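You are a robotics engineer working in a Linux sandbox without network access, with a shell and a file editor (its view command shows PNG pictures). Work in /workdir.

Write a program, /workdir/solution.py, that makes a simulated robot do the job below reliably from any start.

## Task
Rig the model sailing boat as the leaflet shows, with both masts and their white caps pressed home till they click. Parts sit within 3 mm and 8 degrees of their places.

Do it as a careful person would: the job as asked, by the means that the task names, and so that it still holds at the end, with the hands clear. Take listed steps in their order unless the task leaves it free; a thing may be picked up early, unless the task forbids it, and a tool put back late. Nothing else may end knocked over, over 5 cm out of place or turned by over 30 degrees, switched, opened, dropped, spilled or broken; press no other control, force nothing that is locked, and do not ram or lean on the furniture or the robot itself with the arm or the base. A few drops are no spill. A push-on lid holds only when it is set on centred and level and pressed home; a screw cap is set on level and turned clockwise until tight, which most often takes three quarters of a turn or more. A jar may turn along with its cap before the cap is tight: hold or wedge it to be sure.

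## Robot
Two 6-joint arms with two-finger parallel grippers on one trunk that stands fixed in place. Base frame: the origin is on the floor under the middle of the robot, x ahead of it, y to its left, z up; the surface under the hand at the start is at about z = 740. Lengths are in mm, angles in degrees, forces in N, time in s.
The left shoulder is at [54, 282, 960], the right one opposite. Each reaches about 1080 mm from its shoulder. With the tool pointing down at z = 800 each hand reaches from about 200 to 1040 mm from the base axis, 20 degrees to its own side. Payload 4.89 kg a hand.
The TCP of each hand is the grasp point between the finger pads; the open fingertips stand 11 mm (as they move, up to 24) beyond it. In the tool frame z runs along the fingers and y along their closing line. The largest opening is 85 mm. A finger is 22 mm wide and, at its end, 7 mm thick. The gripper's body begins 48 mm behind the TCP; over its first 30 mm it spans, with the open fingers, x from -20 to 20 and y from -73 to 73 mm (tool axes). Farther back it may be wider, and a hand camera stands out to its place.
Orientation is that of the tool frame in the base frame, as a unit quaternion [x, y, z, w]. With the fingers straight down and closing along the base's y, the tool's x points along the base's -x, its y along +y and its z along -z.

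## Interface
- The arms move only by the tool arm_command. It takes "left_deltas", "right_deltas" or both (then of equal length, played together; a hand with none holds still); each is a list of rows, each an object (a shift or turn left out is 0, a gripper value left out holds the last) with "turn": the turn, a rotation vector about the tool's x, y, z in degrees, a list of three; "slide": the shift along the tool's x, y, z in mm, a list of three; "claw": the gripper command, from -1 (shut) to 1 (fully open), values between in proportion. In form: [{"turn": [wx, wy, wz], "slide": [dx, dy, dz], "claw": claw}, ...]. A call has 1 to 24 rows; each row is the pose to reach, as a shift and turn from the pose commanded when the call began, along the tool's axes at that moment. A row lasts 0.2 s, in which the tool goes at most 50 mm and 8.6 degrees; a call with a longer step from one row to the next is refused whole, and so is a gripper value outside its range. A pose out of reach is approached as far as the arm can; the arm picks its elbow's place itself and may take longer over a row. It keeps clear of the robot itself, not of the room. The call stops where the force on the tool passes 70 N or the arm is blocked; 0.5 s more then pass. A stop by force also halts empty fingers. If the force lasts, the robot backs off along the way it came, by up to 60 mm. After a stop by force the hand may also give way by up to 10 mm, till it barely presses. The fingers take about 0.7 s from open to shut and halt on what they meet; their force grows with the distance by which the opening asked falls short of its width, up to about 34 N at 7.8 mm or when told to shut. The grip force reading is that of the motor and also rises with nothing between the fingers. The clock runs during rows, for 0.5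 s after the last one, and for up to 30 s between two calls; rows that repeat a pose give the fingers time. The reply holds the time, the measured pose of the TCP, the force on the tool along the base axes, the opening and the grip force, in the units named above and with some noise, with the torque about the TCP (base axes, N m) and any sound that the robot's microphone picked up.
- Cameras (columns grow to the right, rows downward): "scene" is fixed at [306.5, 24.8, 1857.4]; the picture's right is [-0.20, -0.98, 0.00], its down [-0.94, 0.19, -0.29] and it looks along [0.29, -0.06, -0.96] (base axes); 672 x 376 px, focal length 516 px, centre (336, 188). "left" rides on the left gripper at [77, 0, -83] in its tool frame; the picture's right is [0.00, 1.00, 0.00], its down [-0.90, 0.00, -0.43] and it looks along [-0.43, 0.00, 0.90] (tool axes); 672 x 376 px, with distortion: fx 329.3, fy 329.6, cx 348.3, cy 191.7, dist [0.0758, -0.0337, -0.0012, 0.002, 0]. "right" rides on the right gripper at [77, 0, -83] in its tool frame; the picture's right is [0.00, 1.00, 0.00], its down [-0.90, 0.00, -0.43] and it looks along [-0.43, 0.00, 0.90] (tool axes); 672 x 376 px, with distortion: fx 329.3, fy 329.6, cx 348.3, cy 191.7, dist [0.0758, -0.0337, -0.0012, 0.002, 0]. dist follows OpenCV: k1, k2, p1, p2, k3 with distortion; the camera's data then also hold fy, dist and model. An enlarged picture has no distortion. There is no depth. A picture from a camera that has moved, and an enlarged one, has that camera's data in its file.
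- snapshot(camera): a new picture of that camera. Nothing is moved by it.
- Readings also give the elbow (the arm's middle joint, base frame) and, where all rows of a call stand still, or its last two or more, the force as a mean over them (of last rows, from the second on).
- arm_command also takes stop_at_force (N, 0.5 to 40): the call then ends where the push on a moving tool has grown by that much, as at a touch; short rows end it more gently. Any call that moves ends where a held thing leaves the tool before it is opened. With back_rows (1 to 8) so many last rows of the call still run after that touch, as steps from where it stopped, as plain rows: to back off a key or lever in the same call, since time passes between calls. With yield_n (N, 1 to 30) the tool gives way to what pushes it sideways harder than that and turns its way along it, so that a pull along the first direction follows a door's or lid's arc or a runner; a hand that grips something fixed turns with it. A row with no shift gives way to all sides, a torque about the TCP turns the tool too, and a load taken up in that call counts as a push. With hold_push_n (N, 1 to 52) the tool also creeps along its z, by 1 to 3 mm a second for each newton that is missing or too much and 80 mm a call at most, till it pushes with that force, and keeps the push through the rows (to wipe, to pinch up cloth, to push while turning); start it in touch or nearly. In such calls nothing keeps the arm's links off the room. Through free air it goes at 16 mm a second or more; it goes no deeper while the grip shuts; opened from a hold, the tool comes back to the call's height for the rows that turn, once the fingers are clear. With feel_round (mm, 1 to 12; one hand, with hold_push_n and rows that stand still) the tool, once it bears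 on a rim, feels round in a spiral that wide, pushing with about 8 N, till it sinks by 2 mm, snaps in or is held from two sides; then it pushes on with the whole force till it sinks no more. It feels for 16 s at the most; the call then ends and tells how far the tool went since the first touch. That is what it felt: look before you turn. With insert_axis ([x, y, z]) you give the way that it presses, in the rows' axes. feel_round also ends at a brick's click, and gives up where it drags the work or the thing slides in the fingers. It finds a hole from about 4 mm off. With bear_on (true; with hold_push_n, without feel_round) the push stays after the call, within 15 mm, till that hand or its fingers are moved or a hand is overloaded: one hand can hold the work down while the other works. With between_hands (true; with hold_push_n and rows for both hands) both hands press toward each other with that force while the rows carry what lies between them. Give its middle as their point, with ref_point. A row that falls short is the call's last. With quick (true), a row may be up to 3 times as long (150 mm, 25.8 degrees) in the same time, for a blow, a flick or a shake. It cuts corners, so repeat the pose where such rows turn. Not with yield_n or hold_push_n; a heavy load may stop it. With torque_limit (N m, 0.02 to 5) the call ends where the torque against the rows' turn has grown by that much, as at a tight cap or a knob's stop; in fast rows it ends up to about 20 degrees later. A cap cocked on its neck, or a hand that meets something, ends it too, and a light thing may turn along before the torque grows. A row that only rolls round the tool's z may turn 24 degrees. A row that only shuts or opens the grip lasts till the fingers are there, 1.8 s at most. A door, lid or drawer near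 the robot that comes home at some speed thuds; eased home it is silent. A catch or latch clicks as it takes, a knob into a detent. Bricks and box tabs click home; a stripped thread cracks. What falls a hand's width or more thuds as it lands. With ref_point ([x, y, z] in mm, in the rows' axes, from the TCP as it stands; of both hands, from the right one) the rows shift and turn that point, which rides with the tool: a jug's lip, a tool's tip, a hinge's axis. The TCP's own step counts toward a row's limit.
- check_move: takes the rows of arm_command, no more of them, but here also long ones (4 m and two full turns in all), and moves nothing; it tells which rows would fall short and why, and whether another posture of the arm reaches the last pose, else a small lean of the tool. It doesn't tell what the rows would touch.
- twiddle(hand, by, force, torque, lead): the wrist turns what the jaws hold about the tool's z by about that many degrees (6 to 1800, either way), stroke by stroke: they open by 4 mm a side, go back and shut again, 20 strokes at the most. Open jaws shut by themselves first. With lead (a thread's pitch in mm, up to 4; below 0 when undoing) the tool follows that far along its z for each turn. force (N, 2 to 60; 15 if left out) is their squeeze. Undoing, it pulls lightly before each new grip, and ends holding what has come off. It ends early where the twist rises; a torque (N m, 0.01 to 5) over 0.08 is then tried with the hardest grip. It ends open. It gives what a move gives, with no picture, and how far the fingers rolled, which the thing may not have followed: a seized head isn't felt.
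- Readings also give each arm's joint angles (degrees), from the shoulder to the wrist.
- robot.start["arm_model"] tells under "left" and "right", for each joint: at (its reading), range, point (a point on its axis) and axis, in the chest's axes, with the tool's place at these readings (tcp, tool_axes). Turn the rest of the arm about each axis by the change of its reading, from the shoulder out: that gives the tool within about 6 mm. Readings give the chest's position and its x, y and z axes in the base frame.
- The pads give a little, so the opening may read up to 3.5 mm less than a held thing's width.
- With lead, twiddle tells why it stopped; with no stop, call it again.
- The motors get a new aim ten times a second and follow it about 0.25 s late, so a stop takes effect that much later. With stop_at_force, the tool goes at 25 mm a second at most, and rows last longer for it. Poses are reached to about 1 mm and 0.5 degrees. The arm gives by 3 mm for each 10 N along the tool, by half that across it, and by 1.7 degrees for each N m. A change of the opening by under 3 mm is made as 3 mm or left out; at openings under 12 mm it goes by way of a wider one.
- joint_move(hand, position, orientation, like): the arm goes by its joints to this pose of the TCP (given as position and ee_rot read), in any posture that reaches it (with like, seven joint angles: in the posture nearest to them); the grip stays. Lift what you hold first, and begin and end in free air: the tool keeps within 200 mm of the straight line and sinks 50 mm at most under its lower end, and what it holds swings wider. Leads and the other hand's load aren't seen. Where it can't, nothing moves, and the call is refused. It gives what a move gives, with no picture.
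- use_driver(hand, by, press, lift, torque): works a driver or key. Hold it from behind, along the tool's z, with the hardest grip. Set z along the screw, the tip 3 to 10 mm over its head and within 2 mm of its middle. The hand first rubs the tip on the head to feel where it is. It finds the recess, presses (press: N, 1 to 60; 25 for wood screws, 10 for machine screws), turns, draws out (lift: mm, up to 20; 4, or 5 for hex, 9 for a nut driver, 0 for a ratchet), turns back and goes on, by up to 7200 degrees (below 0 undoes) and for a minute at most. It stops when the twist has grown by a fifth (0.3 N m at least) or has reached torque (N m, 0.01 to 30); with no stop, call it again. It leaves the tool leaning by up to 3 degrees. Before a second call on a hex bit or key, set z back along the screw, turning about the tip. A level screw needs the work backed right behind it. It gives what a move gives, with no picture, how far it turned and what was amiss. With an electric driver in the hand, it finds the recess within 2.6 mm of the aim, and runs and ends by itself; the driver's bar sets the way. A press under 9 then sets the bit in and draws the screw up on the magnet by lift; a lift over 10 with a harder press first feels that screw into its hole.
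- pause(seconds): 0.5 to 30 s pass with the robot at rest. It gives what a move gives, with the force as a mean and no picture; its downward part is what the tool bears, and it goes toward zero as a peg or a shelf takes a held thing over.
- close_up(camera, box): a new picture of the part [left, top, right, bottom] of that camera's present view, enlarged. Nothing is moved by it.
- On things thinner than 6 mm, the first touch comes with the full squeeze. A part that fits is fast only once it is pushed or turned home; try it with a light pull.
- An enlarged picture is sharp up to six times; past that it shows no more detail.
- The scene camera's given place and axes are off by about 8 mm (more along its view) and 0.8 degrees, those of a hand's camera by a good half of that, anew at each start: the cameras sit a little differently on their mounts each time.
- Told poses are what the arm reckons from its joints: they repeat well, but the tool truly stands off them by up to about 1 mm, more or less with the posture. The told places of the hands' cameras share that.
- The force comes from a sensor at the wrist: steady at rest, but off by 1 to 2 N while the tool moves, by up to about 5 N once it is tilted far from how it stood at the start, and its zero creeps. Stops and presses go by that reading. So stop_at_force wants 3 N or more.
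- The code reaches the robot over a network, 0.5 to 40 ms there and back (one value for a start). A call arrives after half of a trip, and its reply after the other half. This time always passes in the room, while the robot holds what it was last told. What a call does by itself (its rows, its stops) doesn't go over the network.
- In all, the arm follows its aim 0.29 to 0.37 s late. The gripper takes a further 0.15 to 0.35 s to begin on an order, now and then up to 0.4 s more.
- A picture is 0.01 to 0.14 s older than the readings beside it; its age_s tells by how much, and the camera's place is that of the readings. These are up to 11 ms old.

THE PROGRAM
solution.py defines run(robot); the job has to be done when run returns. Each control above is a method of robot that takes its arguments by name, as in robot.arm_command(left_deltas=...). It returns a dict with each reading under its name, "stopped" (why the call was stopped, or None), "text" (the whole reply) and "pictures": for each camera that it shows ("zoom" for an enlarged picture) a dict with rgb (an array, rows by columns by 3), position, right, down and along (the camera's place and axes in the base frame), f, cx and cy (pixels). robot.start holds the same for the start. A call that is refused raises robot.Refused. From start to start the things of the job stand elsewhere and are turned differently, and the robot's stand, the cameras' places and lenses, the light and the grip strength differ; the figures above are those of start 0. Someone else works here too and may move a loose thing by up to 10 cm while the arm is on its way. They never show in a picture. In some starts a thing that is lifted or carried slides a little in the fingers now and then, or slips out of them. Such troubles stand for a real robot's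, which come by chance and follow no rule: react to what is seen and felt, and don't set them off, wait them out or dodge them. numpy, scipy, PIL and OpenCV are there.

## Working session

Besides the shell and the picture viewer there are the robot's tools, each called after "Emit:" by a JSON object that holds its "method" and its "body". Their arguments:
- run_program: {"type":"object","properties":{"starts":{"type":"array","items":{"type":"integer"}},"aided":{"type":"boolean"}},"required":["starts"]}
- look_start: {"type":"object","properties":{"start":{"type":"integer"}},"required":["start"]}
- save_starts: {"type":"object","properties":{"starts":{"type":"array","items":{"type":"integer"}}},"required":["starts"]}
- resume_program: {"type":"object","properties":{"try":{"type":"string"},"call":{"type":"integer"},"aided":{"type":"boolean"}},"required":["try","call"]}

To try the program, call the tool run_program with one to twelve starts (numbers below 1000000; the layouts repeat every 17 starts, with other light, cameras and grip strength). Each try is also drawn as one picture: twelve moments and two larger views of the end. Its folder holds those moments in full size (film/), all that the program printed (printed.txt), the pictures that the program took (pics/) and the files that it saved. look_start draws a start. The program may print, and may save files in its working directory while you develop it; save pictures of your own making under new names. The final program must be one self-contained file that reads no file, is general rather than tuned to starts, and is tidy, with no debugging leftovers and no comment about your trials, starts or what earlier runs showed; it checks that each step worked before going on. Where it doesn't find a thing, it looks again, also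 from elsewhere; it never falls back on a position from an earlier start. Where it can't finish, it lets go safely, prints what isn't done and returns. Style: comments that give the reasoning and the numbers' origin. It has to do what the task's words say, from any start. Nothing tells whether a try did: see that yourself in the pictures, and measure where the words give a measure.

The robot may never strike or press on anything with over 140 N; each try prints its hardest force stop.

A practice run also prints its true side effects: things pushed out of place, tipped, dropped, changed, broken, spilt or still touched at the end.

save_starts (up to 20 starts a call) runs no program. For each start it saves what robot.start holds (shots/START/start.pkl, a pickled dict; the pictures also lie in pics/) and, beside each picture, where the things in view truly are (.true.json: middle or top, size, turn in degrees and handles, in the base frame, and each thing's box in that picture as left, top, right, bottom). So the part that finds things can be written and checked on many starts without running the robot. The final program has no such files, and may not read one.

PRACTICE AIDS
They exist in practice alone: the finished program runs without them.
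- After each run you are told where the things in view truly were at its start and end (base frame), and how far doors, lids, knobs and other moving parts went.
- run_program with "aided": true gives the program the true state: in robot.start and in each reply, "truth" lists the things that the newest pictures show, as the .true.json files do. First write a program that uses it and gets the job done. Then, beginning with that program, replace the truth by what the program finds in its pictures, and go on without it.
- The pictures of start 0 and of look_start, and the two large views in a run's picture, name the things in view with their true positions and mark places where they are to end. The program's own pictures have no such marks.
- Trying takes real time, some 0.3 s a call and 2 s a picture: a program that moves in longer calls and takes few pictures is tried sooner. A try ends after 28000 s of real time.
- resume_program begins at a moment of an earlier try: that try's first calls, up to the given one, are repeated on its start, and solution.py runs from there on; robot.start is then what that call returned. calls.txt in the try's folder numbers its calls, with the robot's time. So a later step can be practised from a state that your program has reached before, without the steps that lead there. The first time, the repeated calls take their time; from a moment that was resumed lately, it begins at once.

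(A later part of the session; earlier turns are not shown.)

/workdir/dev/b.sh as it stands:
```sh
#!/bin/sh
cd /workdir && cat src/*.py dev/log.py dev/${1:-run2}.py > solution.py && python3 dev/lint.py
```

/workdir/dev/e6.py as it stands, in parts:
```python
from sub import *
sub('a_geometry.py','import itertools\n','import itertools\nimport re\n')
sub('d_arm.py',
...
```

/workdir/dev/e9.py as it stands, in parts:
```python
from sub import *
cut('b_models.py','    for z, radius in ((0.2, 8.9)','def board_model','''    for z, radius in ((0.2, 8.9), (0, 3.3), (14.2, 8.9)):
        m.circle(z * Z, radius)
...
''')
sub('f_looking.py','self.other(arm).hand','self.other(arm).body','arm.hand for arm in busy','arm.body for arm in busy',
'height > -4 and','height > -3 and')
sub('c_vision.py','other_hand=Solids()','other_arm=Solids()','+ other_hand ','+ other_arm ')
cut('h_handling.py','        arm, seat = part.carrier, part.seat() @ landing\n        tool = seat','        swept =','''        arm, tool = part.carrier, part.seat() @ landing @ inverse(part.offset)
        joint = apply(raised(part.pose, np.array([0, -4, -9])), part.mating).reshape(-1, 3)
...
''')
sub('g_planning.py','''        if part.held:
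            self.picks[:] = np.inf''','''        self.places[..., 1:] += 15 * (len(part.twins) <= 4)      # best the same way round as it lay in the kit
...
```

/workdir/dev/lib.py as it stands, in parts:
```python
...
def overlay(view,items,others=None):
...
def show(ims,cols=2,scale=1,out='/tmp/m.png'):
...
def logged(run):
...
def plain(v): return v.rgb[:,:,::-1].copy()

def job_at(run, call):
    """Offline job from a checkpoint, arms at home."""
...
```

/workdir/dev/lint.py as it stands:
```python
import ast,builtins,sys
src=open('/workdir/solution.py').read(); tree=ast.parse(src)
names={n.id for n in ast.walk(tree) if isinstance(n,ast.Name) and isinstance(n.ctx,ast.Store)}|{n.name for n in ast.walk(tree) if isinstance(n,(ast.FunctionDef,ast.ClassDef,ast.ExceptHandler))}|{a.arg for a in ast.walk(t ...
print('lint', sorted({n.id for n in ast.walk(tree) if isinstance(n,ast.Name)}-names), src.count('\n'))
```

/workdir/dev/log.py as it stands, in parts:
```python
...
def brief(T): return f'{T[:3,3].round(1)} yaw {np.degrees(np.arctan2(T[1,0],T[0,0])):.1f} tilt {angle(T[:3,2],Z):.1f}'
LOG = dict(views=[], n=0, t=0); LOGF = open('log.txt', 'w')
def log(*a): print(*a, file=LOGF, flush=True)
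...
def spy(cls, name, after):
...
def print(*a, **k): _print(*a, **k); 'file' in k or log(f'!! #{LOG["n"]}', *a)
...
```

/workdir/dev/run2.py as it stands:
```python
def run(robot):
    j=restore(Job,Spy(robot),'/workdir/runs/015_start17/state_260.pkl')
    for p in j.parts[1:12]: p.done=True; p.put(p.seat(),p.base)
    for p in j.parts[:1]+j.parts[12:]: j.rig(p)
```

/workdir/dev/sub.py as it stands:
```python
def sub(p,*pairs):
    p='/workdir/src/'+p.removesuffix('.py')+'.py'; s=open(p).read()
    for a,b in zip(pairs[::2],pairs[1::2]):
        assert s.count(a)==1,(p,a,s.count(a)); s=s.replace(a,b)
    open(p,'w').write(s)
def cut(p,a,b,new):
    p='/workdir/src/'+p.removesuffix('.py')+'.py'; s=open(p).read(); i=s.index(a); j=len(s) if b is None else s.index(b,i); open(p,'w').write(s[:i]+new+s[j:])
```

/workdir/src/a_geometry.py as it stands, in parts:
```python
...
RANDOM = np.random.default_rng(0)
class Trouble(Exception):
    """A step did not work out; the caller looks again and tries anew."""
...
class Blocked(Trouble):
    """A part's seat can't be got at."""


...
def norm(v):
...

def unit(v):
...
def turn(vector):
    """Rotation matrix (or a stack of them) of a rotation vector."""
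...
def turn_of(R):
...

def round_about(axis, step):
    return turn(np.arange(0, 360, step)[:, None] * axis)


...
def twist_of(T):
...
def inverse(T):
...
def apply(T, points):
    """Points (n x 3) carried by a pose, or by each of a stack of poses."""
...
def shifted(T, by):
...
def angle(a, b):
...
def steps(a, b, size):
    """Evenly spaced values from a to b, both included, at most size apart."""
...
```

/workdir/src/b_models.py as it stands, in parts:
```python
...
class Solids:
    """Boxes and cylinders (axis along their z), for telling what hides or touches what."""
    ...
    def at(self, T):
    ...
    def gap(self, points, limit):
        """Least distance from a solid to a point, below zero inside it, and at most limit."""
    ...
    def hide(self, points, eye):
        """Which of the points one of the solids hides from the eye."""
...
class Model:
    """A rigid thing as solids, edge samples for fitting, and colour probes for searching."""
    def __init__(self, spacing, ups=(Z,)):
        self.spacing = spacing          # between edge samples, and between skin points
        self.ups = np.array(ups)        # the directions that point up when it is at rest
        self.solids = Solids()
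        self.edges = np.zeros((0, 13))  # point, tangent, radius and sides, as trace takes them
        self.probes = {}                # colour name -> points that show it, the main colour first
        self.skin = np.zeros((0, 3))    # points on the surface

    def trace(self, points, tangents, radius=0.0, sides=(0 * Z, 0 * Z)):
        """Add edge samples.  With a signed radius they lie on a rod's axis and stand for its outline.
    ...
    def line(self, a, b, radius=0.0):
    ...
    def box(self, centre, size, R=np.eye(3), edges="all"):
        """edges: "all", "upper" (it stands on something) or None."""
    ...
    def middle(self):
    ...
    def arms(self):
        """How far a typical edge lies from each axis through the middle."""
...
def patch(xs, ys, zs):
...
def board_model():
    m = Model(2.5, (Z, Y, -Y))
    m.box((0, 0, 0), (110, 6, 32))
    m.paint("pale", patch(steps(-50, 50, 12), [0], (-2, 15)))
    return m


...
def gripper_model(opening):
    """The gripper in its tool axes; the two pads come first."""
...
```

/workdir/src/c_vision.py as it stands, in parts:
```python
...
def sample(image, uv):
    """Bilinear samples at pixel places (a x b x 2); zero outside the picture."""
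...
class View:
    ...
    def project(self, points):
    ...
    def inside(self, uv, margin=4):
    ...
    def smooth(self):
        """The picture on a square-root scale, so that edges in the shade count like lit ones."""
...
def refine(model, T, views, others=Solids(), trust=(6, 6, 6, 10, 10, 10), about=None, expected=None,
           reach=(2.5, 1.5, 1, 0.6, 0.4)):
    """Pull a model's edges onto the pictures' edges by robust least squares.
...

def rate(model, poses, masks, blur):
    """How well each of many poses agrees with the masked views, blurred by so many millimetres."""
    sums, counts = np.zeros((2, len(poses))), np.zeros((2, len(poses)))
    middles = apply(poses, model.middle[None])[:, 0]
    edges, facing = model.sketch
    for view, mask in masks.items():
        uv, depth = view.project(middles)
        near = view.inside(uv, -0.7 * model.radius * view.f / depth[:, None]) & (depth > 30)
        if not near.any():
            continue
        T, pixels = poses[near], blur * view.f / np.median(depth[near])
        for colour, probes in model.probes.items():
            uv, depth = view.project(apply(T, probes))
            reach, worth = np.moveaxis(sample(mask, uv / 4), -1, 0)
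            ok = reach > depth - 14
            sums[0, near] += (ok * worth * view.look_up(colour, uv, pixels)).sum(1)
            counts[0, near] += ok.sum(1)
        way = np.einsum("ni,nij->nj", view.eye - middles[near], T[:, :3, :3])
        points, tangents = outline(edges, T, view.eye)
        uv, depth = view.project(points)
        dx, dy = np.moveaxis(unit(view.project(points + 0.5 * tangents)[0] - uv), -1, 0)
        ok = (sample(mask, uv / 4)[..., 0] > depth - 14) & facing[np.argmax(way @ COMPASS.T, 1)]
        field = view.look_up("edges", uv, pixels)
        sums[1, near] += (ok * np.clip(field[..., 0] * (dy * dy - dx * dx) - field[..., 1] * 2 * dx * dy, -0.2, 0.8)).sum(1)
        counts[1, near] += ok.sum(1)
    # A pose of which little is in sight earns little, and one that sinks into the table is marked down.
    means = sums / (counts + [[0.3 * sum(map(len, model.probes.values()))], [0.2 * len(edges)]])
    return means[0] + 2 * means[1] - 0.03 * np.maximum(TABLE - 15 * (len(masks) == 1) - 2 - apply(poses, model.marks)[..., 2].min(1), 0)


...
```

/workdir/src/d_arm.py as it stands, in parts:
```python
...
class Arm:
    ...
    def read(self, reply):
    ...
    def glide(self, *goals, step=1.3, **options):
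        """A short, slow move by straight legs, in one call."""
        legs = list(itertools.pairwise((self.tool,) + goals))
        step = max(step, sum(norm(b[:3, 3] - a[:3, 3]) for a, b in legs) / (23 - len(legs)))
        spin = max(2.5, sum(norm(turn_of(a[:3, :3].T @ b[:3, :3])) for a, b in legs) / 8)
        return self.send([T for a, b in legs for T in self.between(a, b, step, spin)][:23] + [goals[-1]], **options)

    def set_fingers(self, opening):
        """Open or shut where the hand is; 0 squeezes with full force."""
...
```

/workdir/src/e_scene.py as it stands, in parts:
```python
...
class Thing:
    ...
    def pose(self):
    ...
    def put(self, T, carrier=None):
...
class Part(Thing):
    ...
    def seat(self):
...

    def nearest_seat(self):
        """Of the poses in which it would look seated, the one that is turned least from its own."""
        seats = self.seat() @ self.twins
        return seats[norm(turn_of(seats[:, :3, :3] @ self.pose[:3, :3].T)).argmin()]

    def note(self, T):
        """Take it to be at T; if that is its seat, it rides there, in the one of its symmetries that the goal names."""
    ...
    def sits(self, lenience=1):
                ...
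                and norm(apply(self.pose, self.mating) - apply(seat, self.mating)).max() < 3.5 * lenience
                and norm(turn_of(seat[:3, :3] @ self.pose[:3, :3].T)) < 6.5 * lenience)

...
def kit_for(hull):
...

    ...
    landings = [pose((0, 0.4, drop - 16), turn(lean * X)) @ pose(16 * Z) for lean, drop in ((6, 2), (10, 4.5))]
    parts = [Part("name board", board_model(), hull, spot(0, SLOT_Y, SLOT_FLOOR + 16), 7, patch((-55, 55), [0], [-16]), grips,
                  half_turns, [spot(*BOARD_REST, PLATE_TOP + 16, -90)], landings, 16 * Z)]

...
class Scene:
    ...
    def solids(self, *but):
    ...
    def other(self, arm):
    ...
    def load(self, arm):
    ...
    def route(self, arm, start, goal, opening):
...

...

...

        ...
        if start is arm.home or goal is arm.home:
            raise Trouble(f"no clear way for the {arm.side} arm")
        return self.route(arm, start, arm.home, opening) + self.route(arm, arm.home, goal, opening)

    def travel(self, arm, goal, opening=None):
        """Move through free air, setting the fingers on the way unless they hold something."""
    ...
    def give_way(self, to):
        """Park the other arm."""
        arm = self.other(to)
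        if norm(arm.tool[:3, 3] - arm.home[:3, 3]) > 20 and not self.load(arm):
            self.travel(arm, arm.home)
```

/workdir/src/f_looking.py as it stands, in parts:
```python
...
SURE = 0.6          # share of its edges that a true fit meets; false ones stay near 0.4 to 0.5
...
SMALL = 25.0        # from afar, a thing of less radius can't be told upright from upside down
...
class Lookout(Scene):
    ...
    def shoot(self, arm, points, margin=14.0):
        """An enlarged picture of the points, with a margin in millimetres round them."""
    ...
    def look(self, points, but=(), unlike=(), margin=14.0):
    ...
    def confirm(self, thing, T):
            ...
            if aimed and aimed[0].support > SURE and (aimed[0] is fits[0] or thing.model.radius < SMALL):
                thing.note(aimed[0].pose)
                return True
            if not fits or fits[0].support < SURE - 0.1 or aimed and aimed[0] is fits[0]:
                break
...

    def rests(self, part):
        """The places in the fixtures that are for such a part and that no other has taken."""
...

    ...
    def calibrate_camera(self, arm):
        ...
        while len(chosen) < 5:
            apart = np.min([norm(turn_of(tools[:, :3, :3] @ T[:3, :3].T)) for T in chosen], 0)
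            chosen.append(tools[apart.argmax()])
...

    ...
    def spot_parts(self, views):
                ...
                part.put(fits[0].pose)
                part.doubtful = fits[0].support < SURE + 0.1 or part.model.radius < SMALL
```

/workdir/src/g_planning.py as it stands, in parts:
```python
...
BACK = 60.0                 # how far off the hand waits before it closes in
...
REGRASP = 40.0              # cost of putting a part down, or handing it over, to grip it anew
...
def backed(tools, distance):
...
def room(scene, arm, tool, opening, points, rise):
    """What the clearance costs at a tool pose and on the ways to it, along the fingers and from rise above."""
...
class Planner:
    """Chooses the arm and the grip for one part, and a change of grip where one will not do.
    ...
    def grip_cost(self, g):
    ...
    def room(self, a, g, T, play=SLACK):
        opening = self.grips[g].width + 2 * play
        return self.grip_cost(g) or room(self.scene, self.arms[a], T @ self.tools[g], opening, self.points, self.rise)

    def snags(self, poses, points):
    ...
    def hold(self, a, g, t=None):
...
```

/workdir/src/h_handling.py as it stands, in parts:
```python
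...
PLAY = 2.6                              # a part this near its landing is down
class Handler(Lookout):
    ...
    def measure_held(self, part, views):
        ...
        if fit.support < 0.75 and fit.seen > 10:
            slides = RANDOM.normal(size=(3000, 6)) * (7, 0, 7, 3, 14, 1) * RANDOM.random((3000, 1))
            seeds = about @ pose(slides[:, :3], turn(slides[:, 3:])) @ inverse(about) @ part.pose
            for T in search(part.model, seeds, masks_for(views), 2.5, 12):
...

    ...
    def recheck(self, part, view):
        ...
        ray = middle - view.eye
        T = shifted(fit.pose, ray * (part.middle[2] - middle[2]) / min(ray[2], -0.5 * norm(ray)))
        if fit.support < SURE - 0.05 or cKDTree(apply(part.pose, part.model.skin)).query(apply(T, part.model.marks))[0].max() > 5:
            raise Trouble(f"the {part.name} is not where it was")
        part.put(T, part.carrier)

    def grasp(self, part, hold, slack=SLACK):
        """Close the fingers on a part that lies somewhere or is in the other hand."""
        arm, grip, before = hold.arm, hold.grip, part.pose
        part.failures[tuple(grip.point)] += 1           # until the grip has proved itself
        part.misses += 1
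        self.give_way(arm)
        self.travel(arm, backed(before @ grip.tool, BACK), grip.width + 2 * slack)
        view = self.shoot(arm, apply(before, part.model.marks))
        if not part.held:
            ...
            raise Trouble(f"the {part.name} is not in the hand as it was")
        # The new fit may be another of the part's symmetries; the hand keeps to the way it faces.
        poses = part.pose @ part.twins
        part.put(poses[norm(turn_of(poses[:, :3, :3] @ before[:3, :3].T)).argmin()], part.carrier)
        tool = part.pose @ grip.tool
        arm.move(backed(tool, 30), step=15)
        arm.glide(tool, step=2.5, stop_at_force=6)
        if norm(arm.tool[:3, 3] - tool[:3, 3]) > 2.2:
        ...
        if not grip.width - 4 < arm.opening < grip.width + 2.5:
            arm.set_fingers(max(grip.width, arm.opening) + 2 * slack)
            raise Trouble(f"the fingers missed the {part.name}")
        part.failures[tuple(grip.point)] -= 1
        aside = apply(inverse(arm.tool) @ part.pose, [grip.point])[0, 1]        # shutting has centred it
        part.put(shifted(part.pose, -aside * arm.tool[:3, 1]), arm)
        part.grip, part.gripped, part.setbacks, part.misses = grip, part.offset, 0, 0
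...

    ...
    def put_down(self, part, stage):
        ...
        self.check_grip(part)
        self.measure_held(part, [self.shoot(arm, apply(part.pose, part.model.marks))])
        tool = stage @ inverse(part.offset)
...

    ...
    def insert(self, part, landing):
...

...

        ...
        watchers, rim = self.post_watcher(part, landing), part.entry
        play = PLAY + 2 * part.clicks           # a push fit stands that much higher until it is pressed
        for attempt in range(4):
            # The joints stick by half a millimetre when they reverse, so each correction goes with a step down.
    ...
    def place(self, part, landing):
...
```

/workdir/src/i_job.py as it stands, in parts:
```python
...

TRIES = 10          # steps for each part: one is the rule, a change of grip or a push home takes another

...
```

View /tmp/m.png

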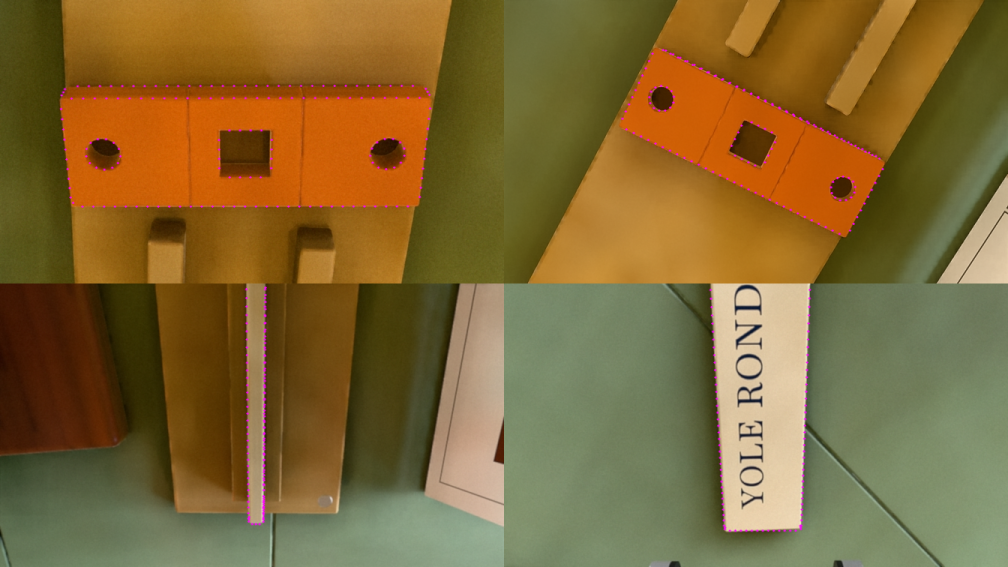

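```bash
cd /workdir/dev; python3 - <<'E'
from lib import *
b=board_model(); out=[]
def face(v,T,s,k=4):
    q=apply(T,[(-60*s,3*s*-1,19),(60*s,3*s*-1,19),(60*s,3*s*-1,-19),(-60*s,3*s*-1,-19)])
    uv=v.project(q)[0].astype(np.float32)
    H=cv2.getPerspectiveTransform(uv,np.float32([(0,0),(120*k,0),(120*k,38*k),(0,38*k)]))
    return cv2.warpPerspective(plain(v),H,(120*k,38*k))
for run in ('028s45','027s31','028s38','028s35'):
    V=logged(run)
    for phase,idx in (('rest',range(0,40)),('end',range(len(V)-30,len(V)))):
        T=V[39 if phase=='rest' else -1].things['name board']
        for s in (1,-1):
            best=None
            for i in idx:
                v=V[i]; mid=T[:3,3]; n=-s*T[:3,1]; c=unit(v.eye-mid)@n
                if v.inside(v.project(apply(T,[(-30,0,0),(30,0,0)]))[0]).all() and c>0.1:
                    sc=c*v.f/norm(v.eye-mid)
                    if not best or sc>best[0]: best=(sc,i)
            im=face(V[best[1]],T,s,2) if best else np.zeros((76,240,3),np.uint8)
            cv2.putText(im,f'{run[3:]} {phase} {s}',(2,10),0,.4,(0,0,255),1); out.append(im)
show(out,4)
E
```

```text
(no output)
```

View /tmp/m.png

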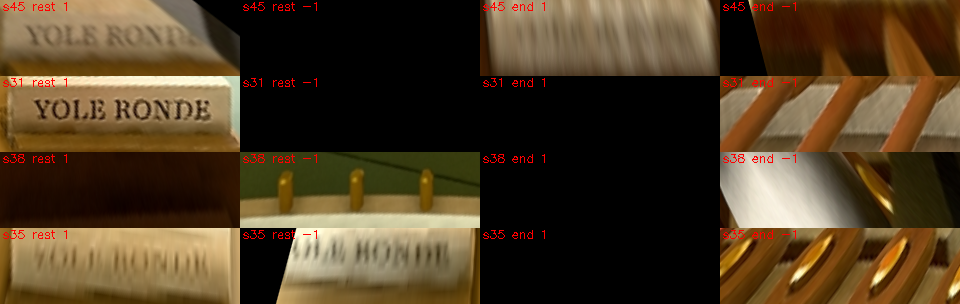

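```bash
cd /workdir && sed -n '108,215p' runs/028_start45/log.txt | grep -v "hull \[\|recovered\|short\|line v\|^   #" | cut -c1-170 | head -42; cd dev; python3 - <<'E'
from lib import *
def face(v,T,s,k=4):
    q=apply(T,[(-60*s,3*s*-1,19),(60*s,3*s*-1,19),(60*s,3*s*-1,-19),(-60*s,3*s*-1,-19)])
    uv=v.project(q)[0].astype(np.float32)
    H=cv2.getPerspectiveTransform(uv,np.float32([(0,0),(120*k,0),(120*k,38*k),(0,38*k)]))
    return cv2.warpPerspective(plain(v),H,(120*k,38*k))
V=logged('028s45'); b=board_model(); out=[]
T=refine(b,V[98].things['name board'],V[96:98]).pose
s=1 if -T[2,1]>0 else -1
im=face(V[96],T,s,8)
for x in range(-50,51,10): cv2.line(im,((x+60)*8,0),((x+60)*8,20),(0,0,255)); cv2.putText(im,str(x),((x+60)*8+2,15),0,.4,(0,0,255))
for z in range(-15,16,5): cv2.line(im,(0,(19-z)*8),(20,(19-z)*8),(0,0,255))
cv2.imwrite('/tmp/m.png',im)
E
```

```text
 plan name board cost 87 1s right pt [0. 0. 0.] w32 c3 tilt 4 stage [ 666.1  -96.9 1143.2] yaw -141.9 tilt 46.8 left pt [49.  0. 14.] w6 c0 tilt 6
  cand name board v110-110  [0.87] [ 452.8 -427.1  743.1] yaw 132.7 tilt 90.0 0.4s
 picked name board #289 o31.8
  held v112 True 0.91 hand [-1.6 -0.7  1.8 -2.2  0.1  0.2]
!! #299 advance: the fingers missed the name board
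 plan name board cost 72 1s right pt [0. 0. 0.] w32 c3 tilt 0 stage [ 539.2  117.7 1093.4] yaw -129.4 tilt 42.3 left pt [-49.   0.  14.] w6 c0 tilt 7
  held v117 True 0.90 hand [ 0.8  0.4  0.9 -0.3  0.1 -0.3]
!! #320 advance: the fingers missed the name board
 plan name board cost 76 1s right pt [0. 0. 0.] w32 c3 tilt 0 stage [ 546.6   29.8 1089. ] yaw -128.5 tilt 45.4 left pt [49.  0. 14.] w6 c0 tilt 6
  held v122 True 0.89 hand [-0.8 -0.2  1.3 -1.9  0.2  0.3]
!! #341 advance: the fingers missed the name board
 plan name board cost 78 0s right pt [0. 0. 0.] w32 c3 tilt 0 stage [ 478.7   95.  1162.2] yaw -145.8 tilt 34.2 left pt [-49.   0.  14.] w6 c0 tilt 6
  held v127 True 0.89 hand [-0.3 -0.7  0.7 -0.2  0.2 -0. ]
 picked name board #361 o5.9
!! #408 advance: the name board does not go into its place
 plan name board cost 63 1s left pt [-49.   0.  14.] w6 c0 tilt 0  left pt [-49.   0.  14.] w6 c0 tilt 9
  inspect name board v175+  0.74/0.87 [ 0.6  0.2  0.3 -0.3  0.5 -0.1] True 
== name board done=True call 457 t=1024
 plan aft keg cost 0 0s right pt [0. 0. 7.] w22 c0 tilt 0  right pt [0. 0. 7.] w22 c0 tilt 0
  cand aft keg v177-177  [0.86 0.86] [ 563.1 -287.1  758. ] yaw 158.1 tilt 0.0 0.4s
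 picked aft keg #463 o22.4
  inspect aft keg v185+  0.85/0.79 [-0.2  0.3 -0.1 -0.7  0.3 -0. ] True 
== aft keg done=True call 480 t=1064
 plan forward keg cost 0 1s left pt [-0. -0. -7.] w22 c0 tilt 0  left pt [-0. -0. -7.] w22 c0 tilt 0
  cand forward keg v187-187  [0.88] [477.3 424.8 758. ] yaw -110.6 tilt 180.0 0.4s
 picked forward keg #487 o22.4
  inspect forward keg v195+  0.83/0.76 [-0.5  0.1  0.  -0.1 -0.9  0.3] True 
== forward keg done=True call 505 t=1112
 plan orange thwart cost 3 0s right pt [0. 0. 0.] w77 c3 tilt 0  right pt [0. 0. 0.] w77 c3 tilt 0
  cand orange thwart v197-197  [0.9] [635.1 -37.5 761.4] yaw 90.3 tilt 0.0 0.3s
 picked orange thwart #512 o76.6
  inspect orange thwart v205+  0.85/0.86 [-0.   0.5  0.  -0.   0.  -0.5] True 
== orange thwart done=True call 530 t=1157
 plan green thwart cost 88 15s left pt [ -0. -20.  -0.] w26 c3 tilt 15  left pt [ -0. -20.  -0.] w26 c3 tilt 15
  cand green thwart v207-207  [0.86] [636.2 -94.4 762.8] yaw 90.3 tilt 0.0 0.3s
 picked green thwart #536 o25.9
```

View /tmp/m.png

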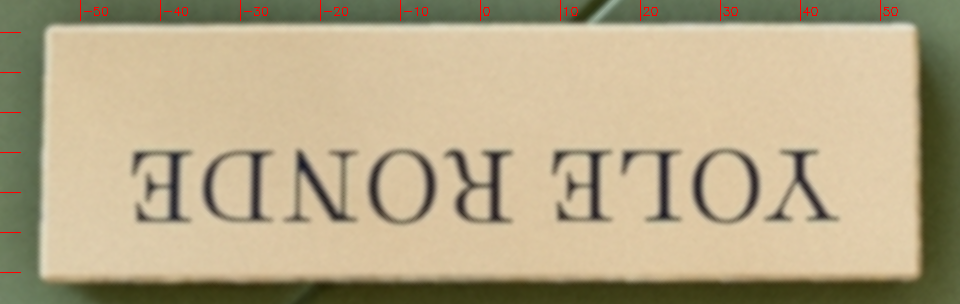

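```bash
cd /workdir && grep -A62 'plan steering oar' runs/028_start43/log.txt | grep -v "hull \[\|recovered" | cut -c1-200 | head -34; echo; grep -B4 -A4 '^!!.*no clear' runs/028_start39/log.txt | cut -c1-200; echo;  grep -B4 -A7 '^!!.*missed' runs/028_start36/log.txt | cut -c1-200
```

```text
 plan steering oar cost 1 0s right pt [ 0.  0. 24.] w16 c0 tilt 3  right pt [ 0.  0. 24.] w16 c0 tilt 0
  cand steering oar v158-158  [0.79] [ 571.  -383.4  779.6] yaw -89.5 tilt 2.9 0.5s
 picked steering oar #357 o16.0
   #360  [572.6, 248.1, 934.6] F[-2.1, 15.5, 20.6] o15.5 
   #361  [575.2, 237.8, 915.8] F[-0.7, 5.5, 8.3] o14.0 
!! #361 advance: the right arm fell short of its goal
   short #364 right 4.4 [575.53 236.25 965.04] 771.0 [[598.0, 74.0, 1209.0], [507.0, 172.0, 1209.0], [581.0, 239.0, 1207.0]]
 plan steering oar cost 37 0s right pt [ 0.  0. 24.] w16 c0 tilt 0  right pt [ 0.  0. 24.] w16 c0 tilt 1
  held v163 False 0.28 hand [-0.2 -0.   0.2  0.6 -0.2 -0.2]
!! #378 advance: the steering oar is not in the hand as it was
 plan steering oar cost 73 2s right pt [ 0.  0. 24.] w16 c0 tilt 0  right pt [ 0.  0. 24.] w16 c0 tilt 1
  held v168 False 0.27 hand [-0.2 -0.   0.2  0.6 -0.2 -0.2]
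!! #396 advance: the steering oar is not in the hand as it was
 plan steering oar cost 12 2s right pt [ 0.  0. 24.] w16 c0 tilt 0 stage [429.5 201.1 768.7] yaw 95.1 tilt 7.6 
  held v173 False 0.23 hand [-0.2 -0.   0.2  0.6 -0.2 -0.2]
   #412  [435.1, 197.9, 820.9] F[-0.3, 0.9, 0.5] o13.6 F by as much as was asked; the commanded pose now lies on th
   #413  [435.2, 197.7, 820.9] F[0.2, 0.8, 1.0] o13.6 F by as much as was asked; the commanded pose now lies on th
== steering oar done=False call 415 t=799
  cand steering oar v174-175  [0.21] [449.7 199.2 770.4] yaw 102.5 tilt 6.7 0.5s
  cand steering oar v174-175 any [0.77 0.54 0.5 ] [479.9 165.7 760. ] yaw -61.4 tilt 107.4 2.5s
  cand steering oar v176-177  [0.78] [480.1 165.6 759.6] yaw -61.4 tilt 107.2 0.4s
 plan steering oar cost 57 4s left pt [ -0.  -0. -16.] w10 c8 tilt 19 stage [ 521.7 -127.9 1125.3] yaw -56.3 tilt 53.7 right pt [0. 0. 9.] w16 c4 tilt 0
   short #425 right 2.7 [ 379.83 -559.15 1152.54] 681.0 [[214.0, -580.0, 1394.0], [310.0, -488.0, 1394.0], [379.0, -560.0, 1395.0]]
  cand steering oar v178-178  [0.8] [479.7 165.3 761.1] yaw -61.5 tilt 105.9 0.2s
 picked steering oar #430 o9.9
   #432  [493.5, 135.2, 917.4] F[1.0, -0.2, -1.1] o0.0 the held thing left the tool; the commanded pose is now the 
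!! #432 advance: the left arm was stopped on its way
  cand steering oar v194-195  []  0.5s
  cand steering oar v194-195 any [0.8  0.53 0.45] [493.8 188.4 767.8] yaw -75.4 tilt 124.8 2.6s
  cand steering oar v196-197  [0.84] [494.1 188.3 768.3] yaw -75.5 tilt 124.5 0.3s
 plan steering oar cost 57 5s right pt [ -0.  -0. -16.] w10 c8 tilt 12 stage [ 582.4 -155.4 1148.3] yaw -164.7 tilt 62.7 left pt [0. 0. 9.] w16 c4 tilt 0
  cand steering oar v198-198  [0.8] [493.2 189.  770.6] yaw -76.1 tilt 126.9 0.3s
 picked steering oar #478 o9.9
  held v200 True 0.80 hand [ 2.   1.1 -0.8  0.8 -0.1 -0.8]

  line v64 #140 0.79/0.78 miss [-0.5 -0.3  0.1] hand [-1.3  1.4 -0.5  0.  -0.4 -0.7]
  inspect forward keg v66+  0.82/0.86 [ 0.2 -0.4  0.1  0.3 -0.2 -0.9] True 
== forward keg done=True call 144 t=324
 plan orange thwart cost 8 0s left pt [0. 0. 0.] w77 c3 tilt 12  left pt [0. 0. 0.] w77 c3 tilt 30
!! #144 advance: no clear way for the right arm
  hull [614.3  71.  740. ] yaw -86.4 tilt 0.2
   short #160 left 2.1 [591.23 -69.87 929.6 ] 644.0 [[545.0, 45.0, 1158.0], [464.0, -61.0, 1158.0], [543.0, -121.0, 1161.0]]
== recovered call 161 t=358
  cand orange thwart v74-75  [0.87 0.87 0.34] [812.1 117.1 759.4] yaw -89.8 tilt 42.5 0.7s

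  inspect foresail v188+  0.68/0.79 [ 0.4  0.2 -0.3 -0.   0.1  0.3] True clicked
== foresail done=True call 448 t=871
 plan mainsail's cap cost 1 0s right pt [0. 0. 8.] w18 c0 tilt 0  right pt [0. 0. 8.] w18 c0 tilt 0
  cand mainsail's cap v190-190  [0.86] [ 469.6 -347.6  740. ] yaw 167.9 tilt 0.0 0.2s
!! #456 advance: the fingers missed the mainsail's cap
   short #460 right 3.0 [ 606.1    67.73 1054.19] 672.0 [[545.0, -77.0, 1274.0], [469.0, 32.0, 1274.0], [549.0, 89.0, 1288.0]]
   short #464 right 2.0 [ 378.4  -558.77 1149.99] 682.0 [[214.0, -579.0, 1392.0], [310.0, -486.0, 1392.0], [379.0, -558.0, 1392.0]]
   short #465 left 2.3 [ 566.9   181.27 1022.91] 557.0 [[449.0, 381.0, 1239.0], [436.0, 248.0, 1239.0], [534.0, 238.0, 1256.0]]
  hull [630.3  68.4 740.6] yaw -88.5 tilt 0.1
  audit name board v194-195 True [-0.3  0.8 -0.5 -4.9  0.   0.1]
== recovered call 491 t=960
  cand mainsail's cap v206-207  [0.   0.01 0.  ] [ 469.5 -347.6  740. ] yaw 150.3 tilt 0.1 0.3s
```

```bash
cd /workdir/dev && cat > e.py <<'E'
from sub import *
sub('a_geometry',"""A part's seat can't be got at.""","""There is no free way to a place.""")
sub('b_models','''        self.skin = np.zeros((0, 3))    # points on the surface
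''','''        self.skin = np.zeros((0, 3))    # points on the surface
        self.lettering = None           # rows of points across the print on the face toward +y
''','''    m = Model(2.5, (Z, Y, -Y))
    m.box((0, 0, 0), (110, 6, 32))
''','''    """The name is printed on both faces, in their upper half."""
    m = Model(2.5, (Z, Y, -Y))
    m.box((0, 0, 0), (110, 6, 32))
    m.lettering = np.array([patch(steps(-43, 43, 1), [3], [z]) for z in range(2, 8)])
''')
sub('c_vision','''def rate(model,''','''def legibility(model, T, views, others):
    """How plainly strokes show where the lettering should be, on whichever faces are in sight."""
    strokes = []
    for view, face in itertools.product(views, T @ pose(R=turn([0 * Z, 180 * Z]))):
        points = apply(face, model.lettering.reshape(-1, 3))
        if angle(face[:3, 1], view.eye - face[:3, 3]) < 74:
            uv = view.project(points)[0].reshape(len(model.lettering), -1, 2)
            seen = view.inside(uv) & ~(others + view.gripper).hide(points, view.eye).reshape(uv.shape[:2])
            shades = np.log(sample(view.smooth(), uv).sum(-1) + 1)
            strokes += list(abs(shades[:, 2:] - shades[:, :-2])[seen[:, 2:] & seen[:, :-2]])
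    return np.mean(strokes) if len(strokes) > 100 else np.nan


def rate(model,''')
sub('f_looking','''                thing.note(aimed[0].pose)
                return True
''','''                thing.note(aimed[0].pose if thing.model.lettering is None else self.right_way_up(thing, aimed[0].pose, views))
                return True
''','''    def rests(self, part):''','''    def right_way_up(self, part, T, views):
        """Of a pose and its upside-down twin, the one that the lettering bears out, or else the upright one."""
        poses, marks = T @ pose(R=turn([0 * Y, 180 * Y])), apply(T, part.model.marks)
        for _ in range(3):
            inks = np.array([legibility(part.model, T, views, self.solids(part)) for T in poses])
            if inks.max() > 2 * inks.min():
                return poses[inks.argmax()]
            views = views + [self.look(marks, [part], [unit(view.eye - marks.mean(0)) for view in views])]
        return poses[poses[:, 2, 2].argmax()]

    def rests(self, part):''',
'''                part.doubtful = fits[0].support < SURE + 0.1 or part.model.radius < SMALL''',
'''                part.doubtful = fits[0].support < SURE + 0.1 or part.model.radius < SMALL or part.model.lettering is not None''')
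sub('g_planning','''        return self.grip_cost(g) or room(self.scene, self.arms[a], T @ self.tools[g], opening, self.points, self.rise)
''','''        cost = self.grip_cost(g) or room(self.scene, self.arms[a], T @ self.tools[g], opening, self.points, self.rise)
        return cost + (np.isfinite(cost) and self.pinch_cost(g, T))

    def pinch_cost(self, g, T):
        """The pads must not shut on something else first, such as the plate that the part lies on."""
        tool = T @ self.tools[g]
        pads = gripper_model(round(self.grips[g].width)).solids[:2].at(tool)
        return 8 * REGRASP * (pads.gap(self.points[norm(self.points - tool[:3, 3]) < 90], 1) < -0.5)
''')
sub('e_scene','''            raise Trouble(f"no clear way for the {arm.side} arm")''','''            raise Blocked(f"no clear way for the {arm.side} arm")''',
'''        """Park the other arm."""
        arm = self.other(to)
        if norm(arm.tool[:3, 3] - arm.home[:3, 3]) > 20 and not self.load(arm):
            self.travel(arm, arm.home)
''','''        """Park the other arm; if this one bars its way, this one is parked first."""
        arm = self.other(to)
        if norm(arm.tool[:3, 3] - arm.home[:3, 3]) > 20 and not self.load(arm):
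            try:
                self.travel(arm, arm.home)
            except Blocked:
                self.travel(to, to.home)
                self.travel(arm, arm.home)
''',
'''    def nearest_seat(self):
        """Of the poses in which it would look seated, the one that is turned least from its own."""
        seats = self.seat() @ self.twins
        return seats[norm(turn_of(seats[:, :3, :3] @ self.pose[:3, :3].T)).argmin()]
''','''    def twin(self, T):
        """Of the poses in which it would look as it does at T, the one that is turned least from its own."""
        poses = T @ self.twins
        return poses[turned(poses, self.pose).argmin()]

    def nearest_seat(self):
        return self.twin(self.seat())
''','norm(turn_of(seat[:3, :3] @ self.pose[:3, :3].T)) < 6.5','turned(seat, self.pose) < 6.5')
sub('a_geometry','''def round_about(''','''def turned(A, B):
    """The angle between the axes of two poses; the first may be a stack."""
    return norm(turn_of(A[..., :3, :3] @ B[:3, :3].T))


def round_about(''')
sub('f_looking','norm(turn_of(tools[:, :3, :3] @ T[:3, :3].T))','turned(tools, T)')
sub('d_arm','norm(turn_of(a[:3, :3].T @ b[:3, :3]))','turned(a, b)')
sub('h_handling','''        T = shifted(fit.pose, ray * (part.middle[2] - middle[2]) / min(ray[2], -0.5 * norm(ray)))
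        if fit.support < SURE - 0.05 or cKDTree(apply(part.pose, part.model.skin)).query(apply(T, part.model.marks))[0].max() > 5:
''','''        T = part.twin(shifted(fit.pose, ray * (part.middle[2] - middle[2]) / min(ray[2], -0.5 * norm(ray))))
        if fit.support < SURE - 0.05 or norm(apply(T, part.model.marks) - apply(part.pose, part.model.marks)).max() > 6:
''','''        # The new fit may be another of the part's symmetries; the hand keeps to the way it faces.
        poses = part.pose @ part.twins
        part.put(poses[norm(turn_of(poses[:, :3, :3] @ before[:3, :3].T)).argmin()], part.carrier)
''','',
'''        arm, grip, before = hold.arm, hold.grip, part.pose
''','''        arm, grip = hold.arm, hold.grip
''','backed(before @ grip.tool, BACK)','backed(part.pose @ grip.tool, BACK)','self.shoot(arm, apply(before, part.model.marks))','self.shoot(arm, apply(part.pose, part.model.marks))',
'''            arm.set_fingers(max(grip.width, arm.opening) + 2 * slack)
            raise Trouble(f"the fingers missed the {part.name}")
''','''            missed = Trouble(f"the fingers missed the {part.name}, and shut to {arm.opening:.0f} mm")
            arm.set_fingers(max(grip.width, arm.opening) + 2 * slack)
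            raise missed
''',
'''            slides = RANDOM.normal(size=(3000, 6)) * (7, 0, 7, 3, 14, 1) * RANDOM.random((3000, 1))
''','''            slides = RANDOM.normal(size=(6000, 6)) * (7, 0, 7, 3, 14, 1) * RANDOM.random((6000, 1))
            if fit.support < SURE - 0.15:       # a long part may have swung right down by its own weight
                slides[::2, 4] = RANDOM.uniform(-100, 100, 3000)
''',
'''        play = PLAY + 2 * part.clicks           # a push fit stands that much higher until it is pressed
''','''        play = PLAY + 2 * (part.crown is not None)      # what can be pushed home may stand that much higher
''')
sub('i_job','TRIES = 10 ','TRIES = 16 ')
E
python3 e.py; cat >> log.py <<'E'
_leg = legibility
def legibility(*a):
    r = _leg(*a); log(f'  ink {r:.3f}'); return r
E
./b.sh run3; cat > q.py <<'E'
from lib import *
b=board_model(); flip=pose(R=turn(180*Y))
for run,pairs in (('028s45',((62,64),(96,98),(104,106),(108,110),(175,177))),('027s31',((46,48),))):
    V=logged(run)
    for i,k in pairs:
        T=V[k].things['name board']; print(run,i,brief(T),[round(legibility(b,t,V[i:i+2],Solids()),3) for t in (T,T@flip)])
import re
j=job_at('028s44',184); p=j.parts[3]; Planner(j,p).best()
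E
python3 q.py
```

```text
lint [] 2545
028s45 62 [637.2 166.4 764.9] yaw -89.8 tilt 10.0 [nan, nan]
028s45 96 [ 487.1 -392.3  743.9] yaw -134.6 tilt 85.1 [np.float32(0.002), np.float32(0.176)]
028s45 104 [ 508.7 -486.1  743. ] yaw 46.7 tilt 85.2 [np.float32(0.166), np.float32(0.002)]
028s45 108 [ 452.6 -426.7  743.6] yaw 132.7 tilt 85.8 [np.float32(0.179), np.float32(0.003)]
028s45 175 [844.   38.7 775.8] yaw 95.0 tilt 0.4 [nan, nan]
027s31 46 [ 709.4 -181.1  756.5] yaw 92.7 tilt 1.3 [np.float32(0.324), np.float32(0.008)]
 plan orange thwart cost 19 1s right pt [0. 0. 0.] w77 c4 tilt 0  right pt [0. 0. 0.] w77 c4 tilt 0
```

```bash
cd /workdir/dev && cat > e.py <<'E'
from sub import *
sub('c_vision','''on whichever faces are in sight."""
''','''on whichever faces are in sight.

    Print gives 0.15 or more and a bare face 0.01 or less; what is out of sight is rated between the two.
    """
''','if len(strokes) > 100 else np.nan','if len(strokes) > 100 else 0.04')
sub('f_looking','inks.max() > 2 * inks.min()','inks.max() > 3 * inks.min()')
E
python3 e.py; cat rs.sh; ./rs.sh 028_start45 280 "j.parts[0].moves=1; j.parts[0].doubtful=True; _n=j.next_part; j.next_part=lambda: None if j.parts[0].done else _n()"; tail -8 ../solution.py
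```

```text
#!/bin/sh
# rs.sh RUN CALL : build a dev solution that resumes from a checkpoint
cat > /workdir/dev/run2.py <<EOF
def run(robot):
    j=restore(Job,Spy(robot),'/workdir/runs/$1/state_$2.pkl'); j.take_stock=lambda:0
    $3
    j.work(); print('left:',[p.name for p in j.parts if not p.done])
EOF
/workdir/dev/b.sh run2
lint [] 2550
Job.still_sits = still_sits
_leg = legibility
def legibility(*a):
    r = _leg(*a); log(f'  ink {r:.3f}'); return r
def run(robot):
    j=restore(Job,Spy(robot),'/workdir/runs/028_start45/state_280.pkl'); j.take_stock=lambda:0
    j.parts[0].moves=1; j.parts[0].doubtful=True; _n=j.next_part; j.next_part=lambda: None if j.parts[0].done else _n()
    j.work(); print('left:',[p.name for p in j.parts if not p.done])
```

Emit:
{"method": "resume_program", "body": {"try": "028_start45", "call": 280}}

```text
start 45: the program ran to its end; ended at 808 s after 74 calls; force stops 0; side effects: none; picture: runs/029_start45/film.png
truly, at the start (base frame, mm): model boat hull middle [856.0, -25.0, 790.0], turned 91.0 degrees; hiking pole middle [683.0, -400.0, 763.0], turned 90.0 degrees; hiking pole middle [683.0, -368.0, 763.0], turned 90.0 degrees; hiking pole middle [683.0, -336.0, 763.0], turned 90.0 degrees; hiking pole middle [683.0, -304.0, 763.0], turned 90.0 degrees; hiking pole middle [683.0, -272.0, 763.0], turned 90.0 degrees; hiking pole middle [680.0, -237.0, 763.0], turned 90.0 degrees; thwart middle [629.0, -139.0, 761.0], turned 88.0 degrees; thwart middle [635.0, -95.0, 761.0], turned 90.0 degrees; thwart middle [635.0, -39.0, 761.0], turned 90.0 degrees; water keg middle [728.0, -99.0, 758.0], turned -55.0 degrees; water keg middle [563.0, -289.0, 758.0], turned 158.0 degrees; name board middle [635.0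, 165.0, 764.0], turned 90.0 degrees; steering oar middle [880.0, 384.0, 782.0], turned 90.0 degrees; mainsail middle [667.0, 373.0, 851.0], turned 90.0 degrees; foresail middle [1052.0, 379.0, 746.0], turned -140.0 degrees
truly, at the end (base frame, mm): model boat hull middle [783.0, 32.0, 790.0], turned 95.0 degrees; hiking pole middle [683.0, -400.0, 763.0], turned 90.0 degrees; hiking pole middle [683.0, -368.0, 763.0], turned 90.0 degrees; hiking pole middle [683.0, -336.0, 763.0], turned 90.0 degrees; hiking pole middle [683.0, -304.0, 763.0], turned 90.0 degrees; hiking pole middle [683.0, -272.0, 763.0], turned 90.0 degrees; hiking pole middle [680.0, -237.0, 763.0], turned 90.0 degrees; thwart middle [629.0, -139.0, 761.0], turned 88.0 degrees; thwart middle [635.0, -95.0, 761.0], turned 90.0 degrees; thwart middle [635.0, -39.0, 761.0], turned 90.0 degrees; water keg middle [476.0, 424.0, 758.0], turned -80.0 degrees; water keg middle [563.0, -289.0, 758.0], turned 158.0 degrees; name board middle [844.0, 37.0, 776.0], turned 95.0 degrees; steering oar middle [880.0, 384.0, 782.0], turned 90.0 degrees; mainsail middle [668.0, 373.0, 851.0], turned 90.0 degrees; foresail middle [1052.0, 379.0, 746.0], turned -140.0 degrees
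advance: the fingers missed the name board, and shut to 0 mm
left: ['aft keg', 'forward keg', 'orange thwart', 'green thwart', 'yellow thwart', 'pole 1', 'pole 2', 'pole 3', 'pole 4', 'pole 5', 'pole 6', 'steering oar', 'mainsail', 'foresail', "mainsail's cap", "foresail's cap"]
```

```bash
cd /workdir && grep -v "hull \[\|recovered\|short" runs/029_start45/log.txt | cut -c1-190 | head -24; cd dev; python3 - <<'E'
from lib import *
V=logged('029s45'); b=board_model()
L=open('../runs/029_start45/log.txt').read()
import re
ns=[int(n) for n in re.findall(r'held v(\d+)',L)]
ims=[]
for n in ns[:2]:
    ims+=[overlay(V[n-1],[(b,V[n-1].things['name board'])]),overlay(V[n],[(b,V[n].things['name board'])])]
    f=refine(b,V[n].things['name board'],[V[n]],trust=(6,6,6,5,5,5)); print(twist_of(inverse(V[n].things['name board'])@f.pose),f.support, twist_of(inverse(V[n-1].things['name board'])@V[n].things['name board']))
show(ims,2,.7)
E
```

```text
  cand name board v0-1  [0.79] [ 452.7 -426.9  743.1] yaw 132.7 tilt 90.0 0.6s
  ink 0.174
  ink 0.003
 plan name board cost 63 1s right pt [-42.   0.   0.] w32 c3 tilt 0 stage [ 547.4 -137.9 1108.8] yaw -169.5 tilt 41.3 left pt [49.  0. 14.] w6 c0 tilt 6
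  cand name board v2-2  [0.9] [ 452.7 -427.1  743.1] yaw 132.7 tilt 90.0 0.3s
 picked name board #290 o31.8
  held v4 True 0.92 hand [-1.5  0.7 -0.8  1.3  0.3  0.6]
!! #300 advance: the fingers missed the name board, and shut to 0 mm
 plan name board cost 64 1s right pt [-42.   0.   0.] w32 c3 tilt 0 stage [ 544.7   63.1 1127.1] yaw 121.6 tilt 35.8 left pt [49.  0. 14.] w6 c0 tilt 6
  held v9 True 0.83 hand [-1.6  0.2  0.1  0.3 -0.1  0.4]
 picked name board #320 o5.9
  line v10 #326 0.90 miss [ 1.5 -2.1 40.1] [-0.1 -2.4 33.8] hand [ 1.1  0.7 -0.8 -0.7  3.8 -0.2]
  line v11 #330 0.85/0.79 miss [-0.9  3.7 10.8] [ 0.3  3.6 17.4] hand [ 0.1  0.3  1.2 -0.5  0.4 -0. ]
  line v13 #333 0.83/0.77 miss [-0.6  0.5 10.5] [-0.5  0.5 10.6] hand [-0.3 -0.1  1.2 -0.4  0.5 -0. ]
   #334  [845.1, 87.5, 814.4] F[-0.5, 0.1, 0.2] o5.9 F by as much as was asked; the commanded pose now lies on th
  line v15 #336 0.77/0.81 miss [-0.4 -1.9  1.6] [-0.7 -1.9  1.1] hand [ 1.1  0.9 -0.1 -0.9  0.9 -0.2]
  inspect name board v17+  0.73/0.87 [ 0.4  0.1  0.7 -0.4  0.4 -0. ] True 
== name board done=True call 340 t=773
!! #354 left: ['aft keg', 'forward keg', 'orange thwart', 'green thwart', 'yellow thwart', 'pole 1', 'pole 2', 'pole 3', 'pole 4', 'pole 5', 'pole 6', 'steering oar', 'mainsail', 'foresail',
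[-1.13  0.02  2.24 -0.08 -0.21  0.  ] 0.9316820963722787 [-1.63  1.5   1.26  1.19 -1.07  0.5 ]
[-1.29  0.01  1.87 -0.04 -2.24  0.01] 0.8319468773302212 [-1.35  0.96  0.62  0.14 -0.83  0.36]
```

View /tmp/m.png

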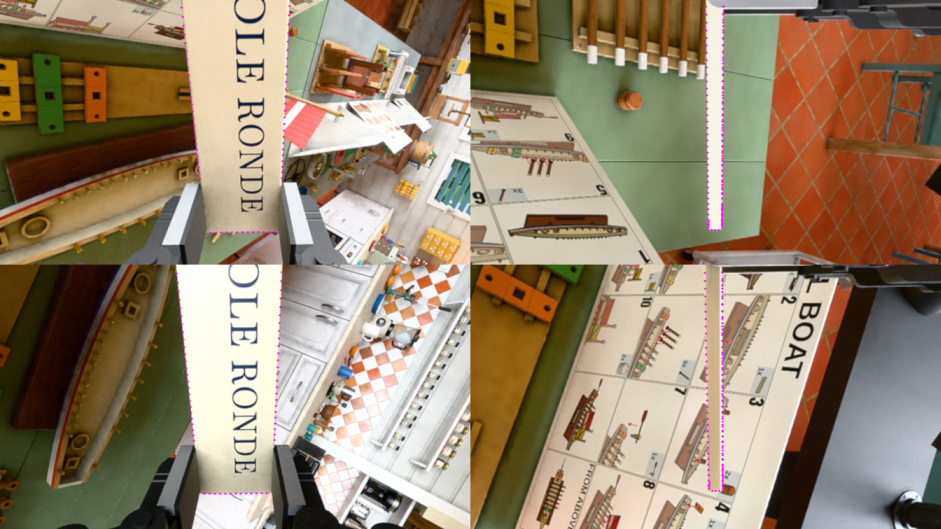

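```bash
cd /workdir/dev && cat > e.py <<'E'
from sub import *
cut('h_handling','        arm.glide(tool, step=2.5, stop_at_force=6)','        part.failures[tuple(grip.point)] -= 1','''        # In the air the two arms can disagree by as much as a shallow bite, so an empty grip is tried again deeper.
        for deeper in (1.5, 4.5, 7.5) if part.held else (0,):
            arm.glide(backed(tool, -deeper), step=2.5, stop_at_force=6)
            if norm(arm.tool[:3, 3] - backed(tool, -deeper)[:3, 3]) > 2.2:
                raise Trouble(f"the fingers met something on their way to the {part.name}")
            arm.set_fingers(0)
            if grip.width - 4 < arm.opening < grip.width + 2.5:
                break
            arm.set_fingers(max(grip.width, arm.opening) + 2 * slack)
        else:
            raise Trouble(f"the fingers missed the {part.name}")
''')
sub('h_handling','''part.put(shifted(part.pose, -aside * arm.tool[:3, 1]), arm)''','''part.put(shifted(part.pose, arm.tool[:3, :3] @ (0, -aside, 0.7 * deeper)), arm)''')
E
python3 e.py; cat >> log.py <<'E'
spy(Arm, 'set_fingers', lambda s, r, dt, o: o == 0 and s.opening < 3 and log(f'   shut empty #{LOG["n"]}'))
E
./b.sh run3
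```

```text
lint [] 2552
```

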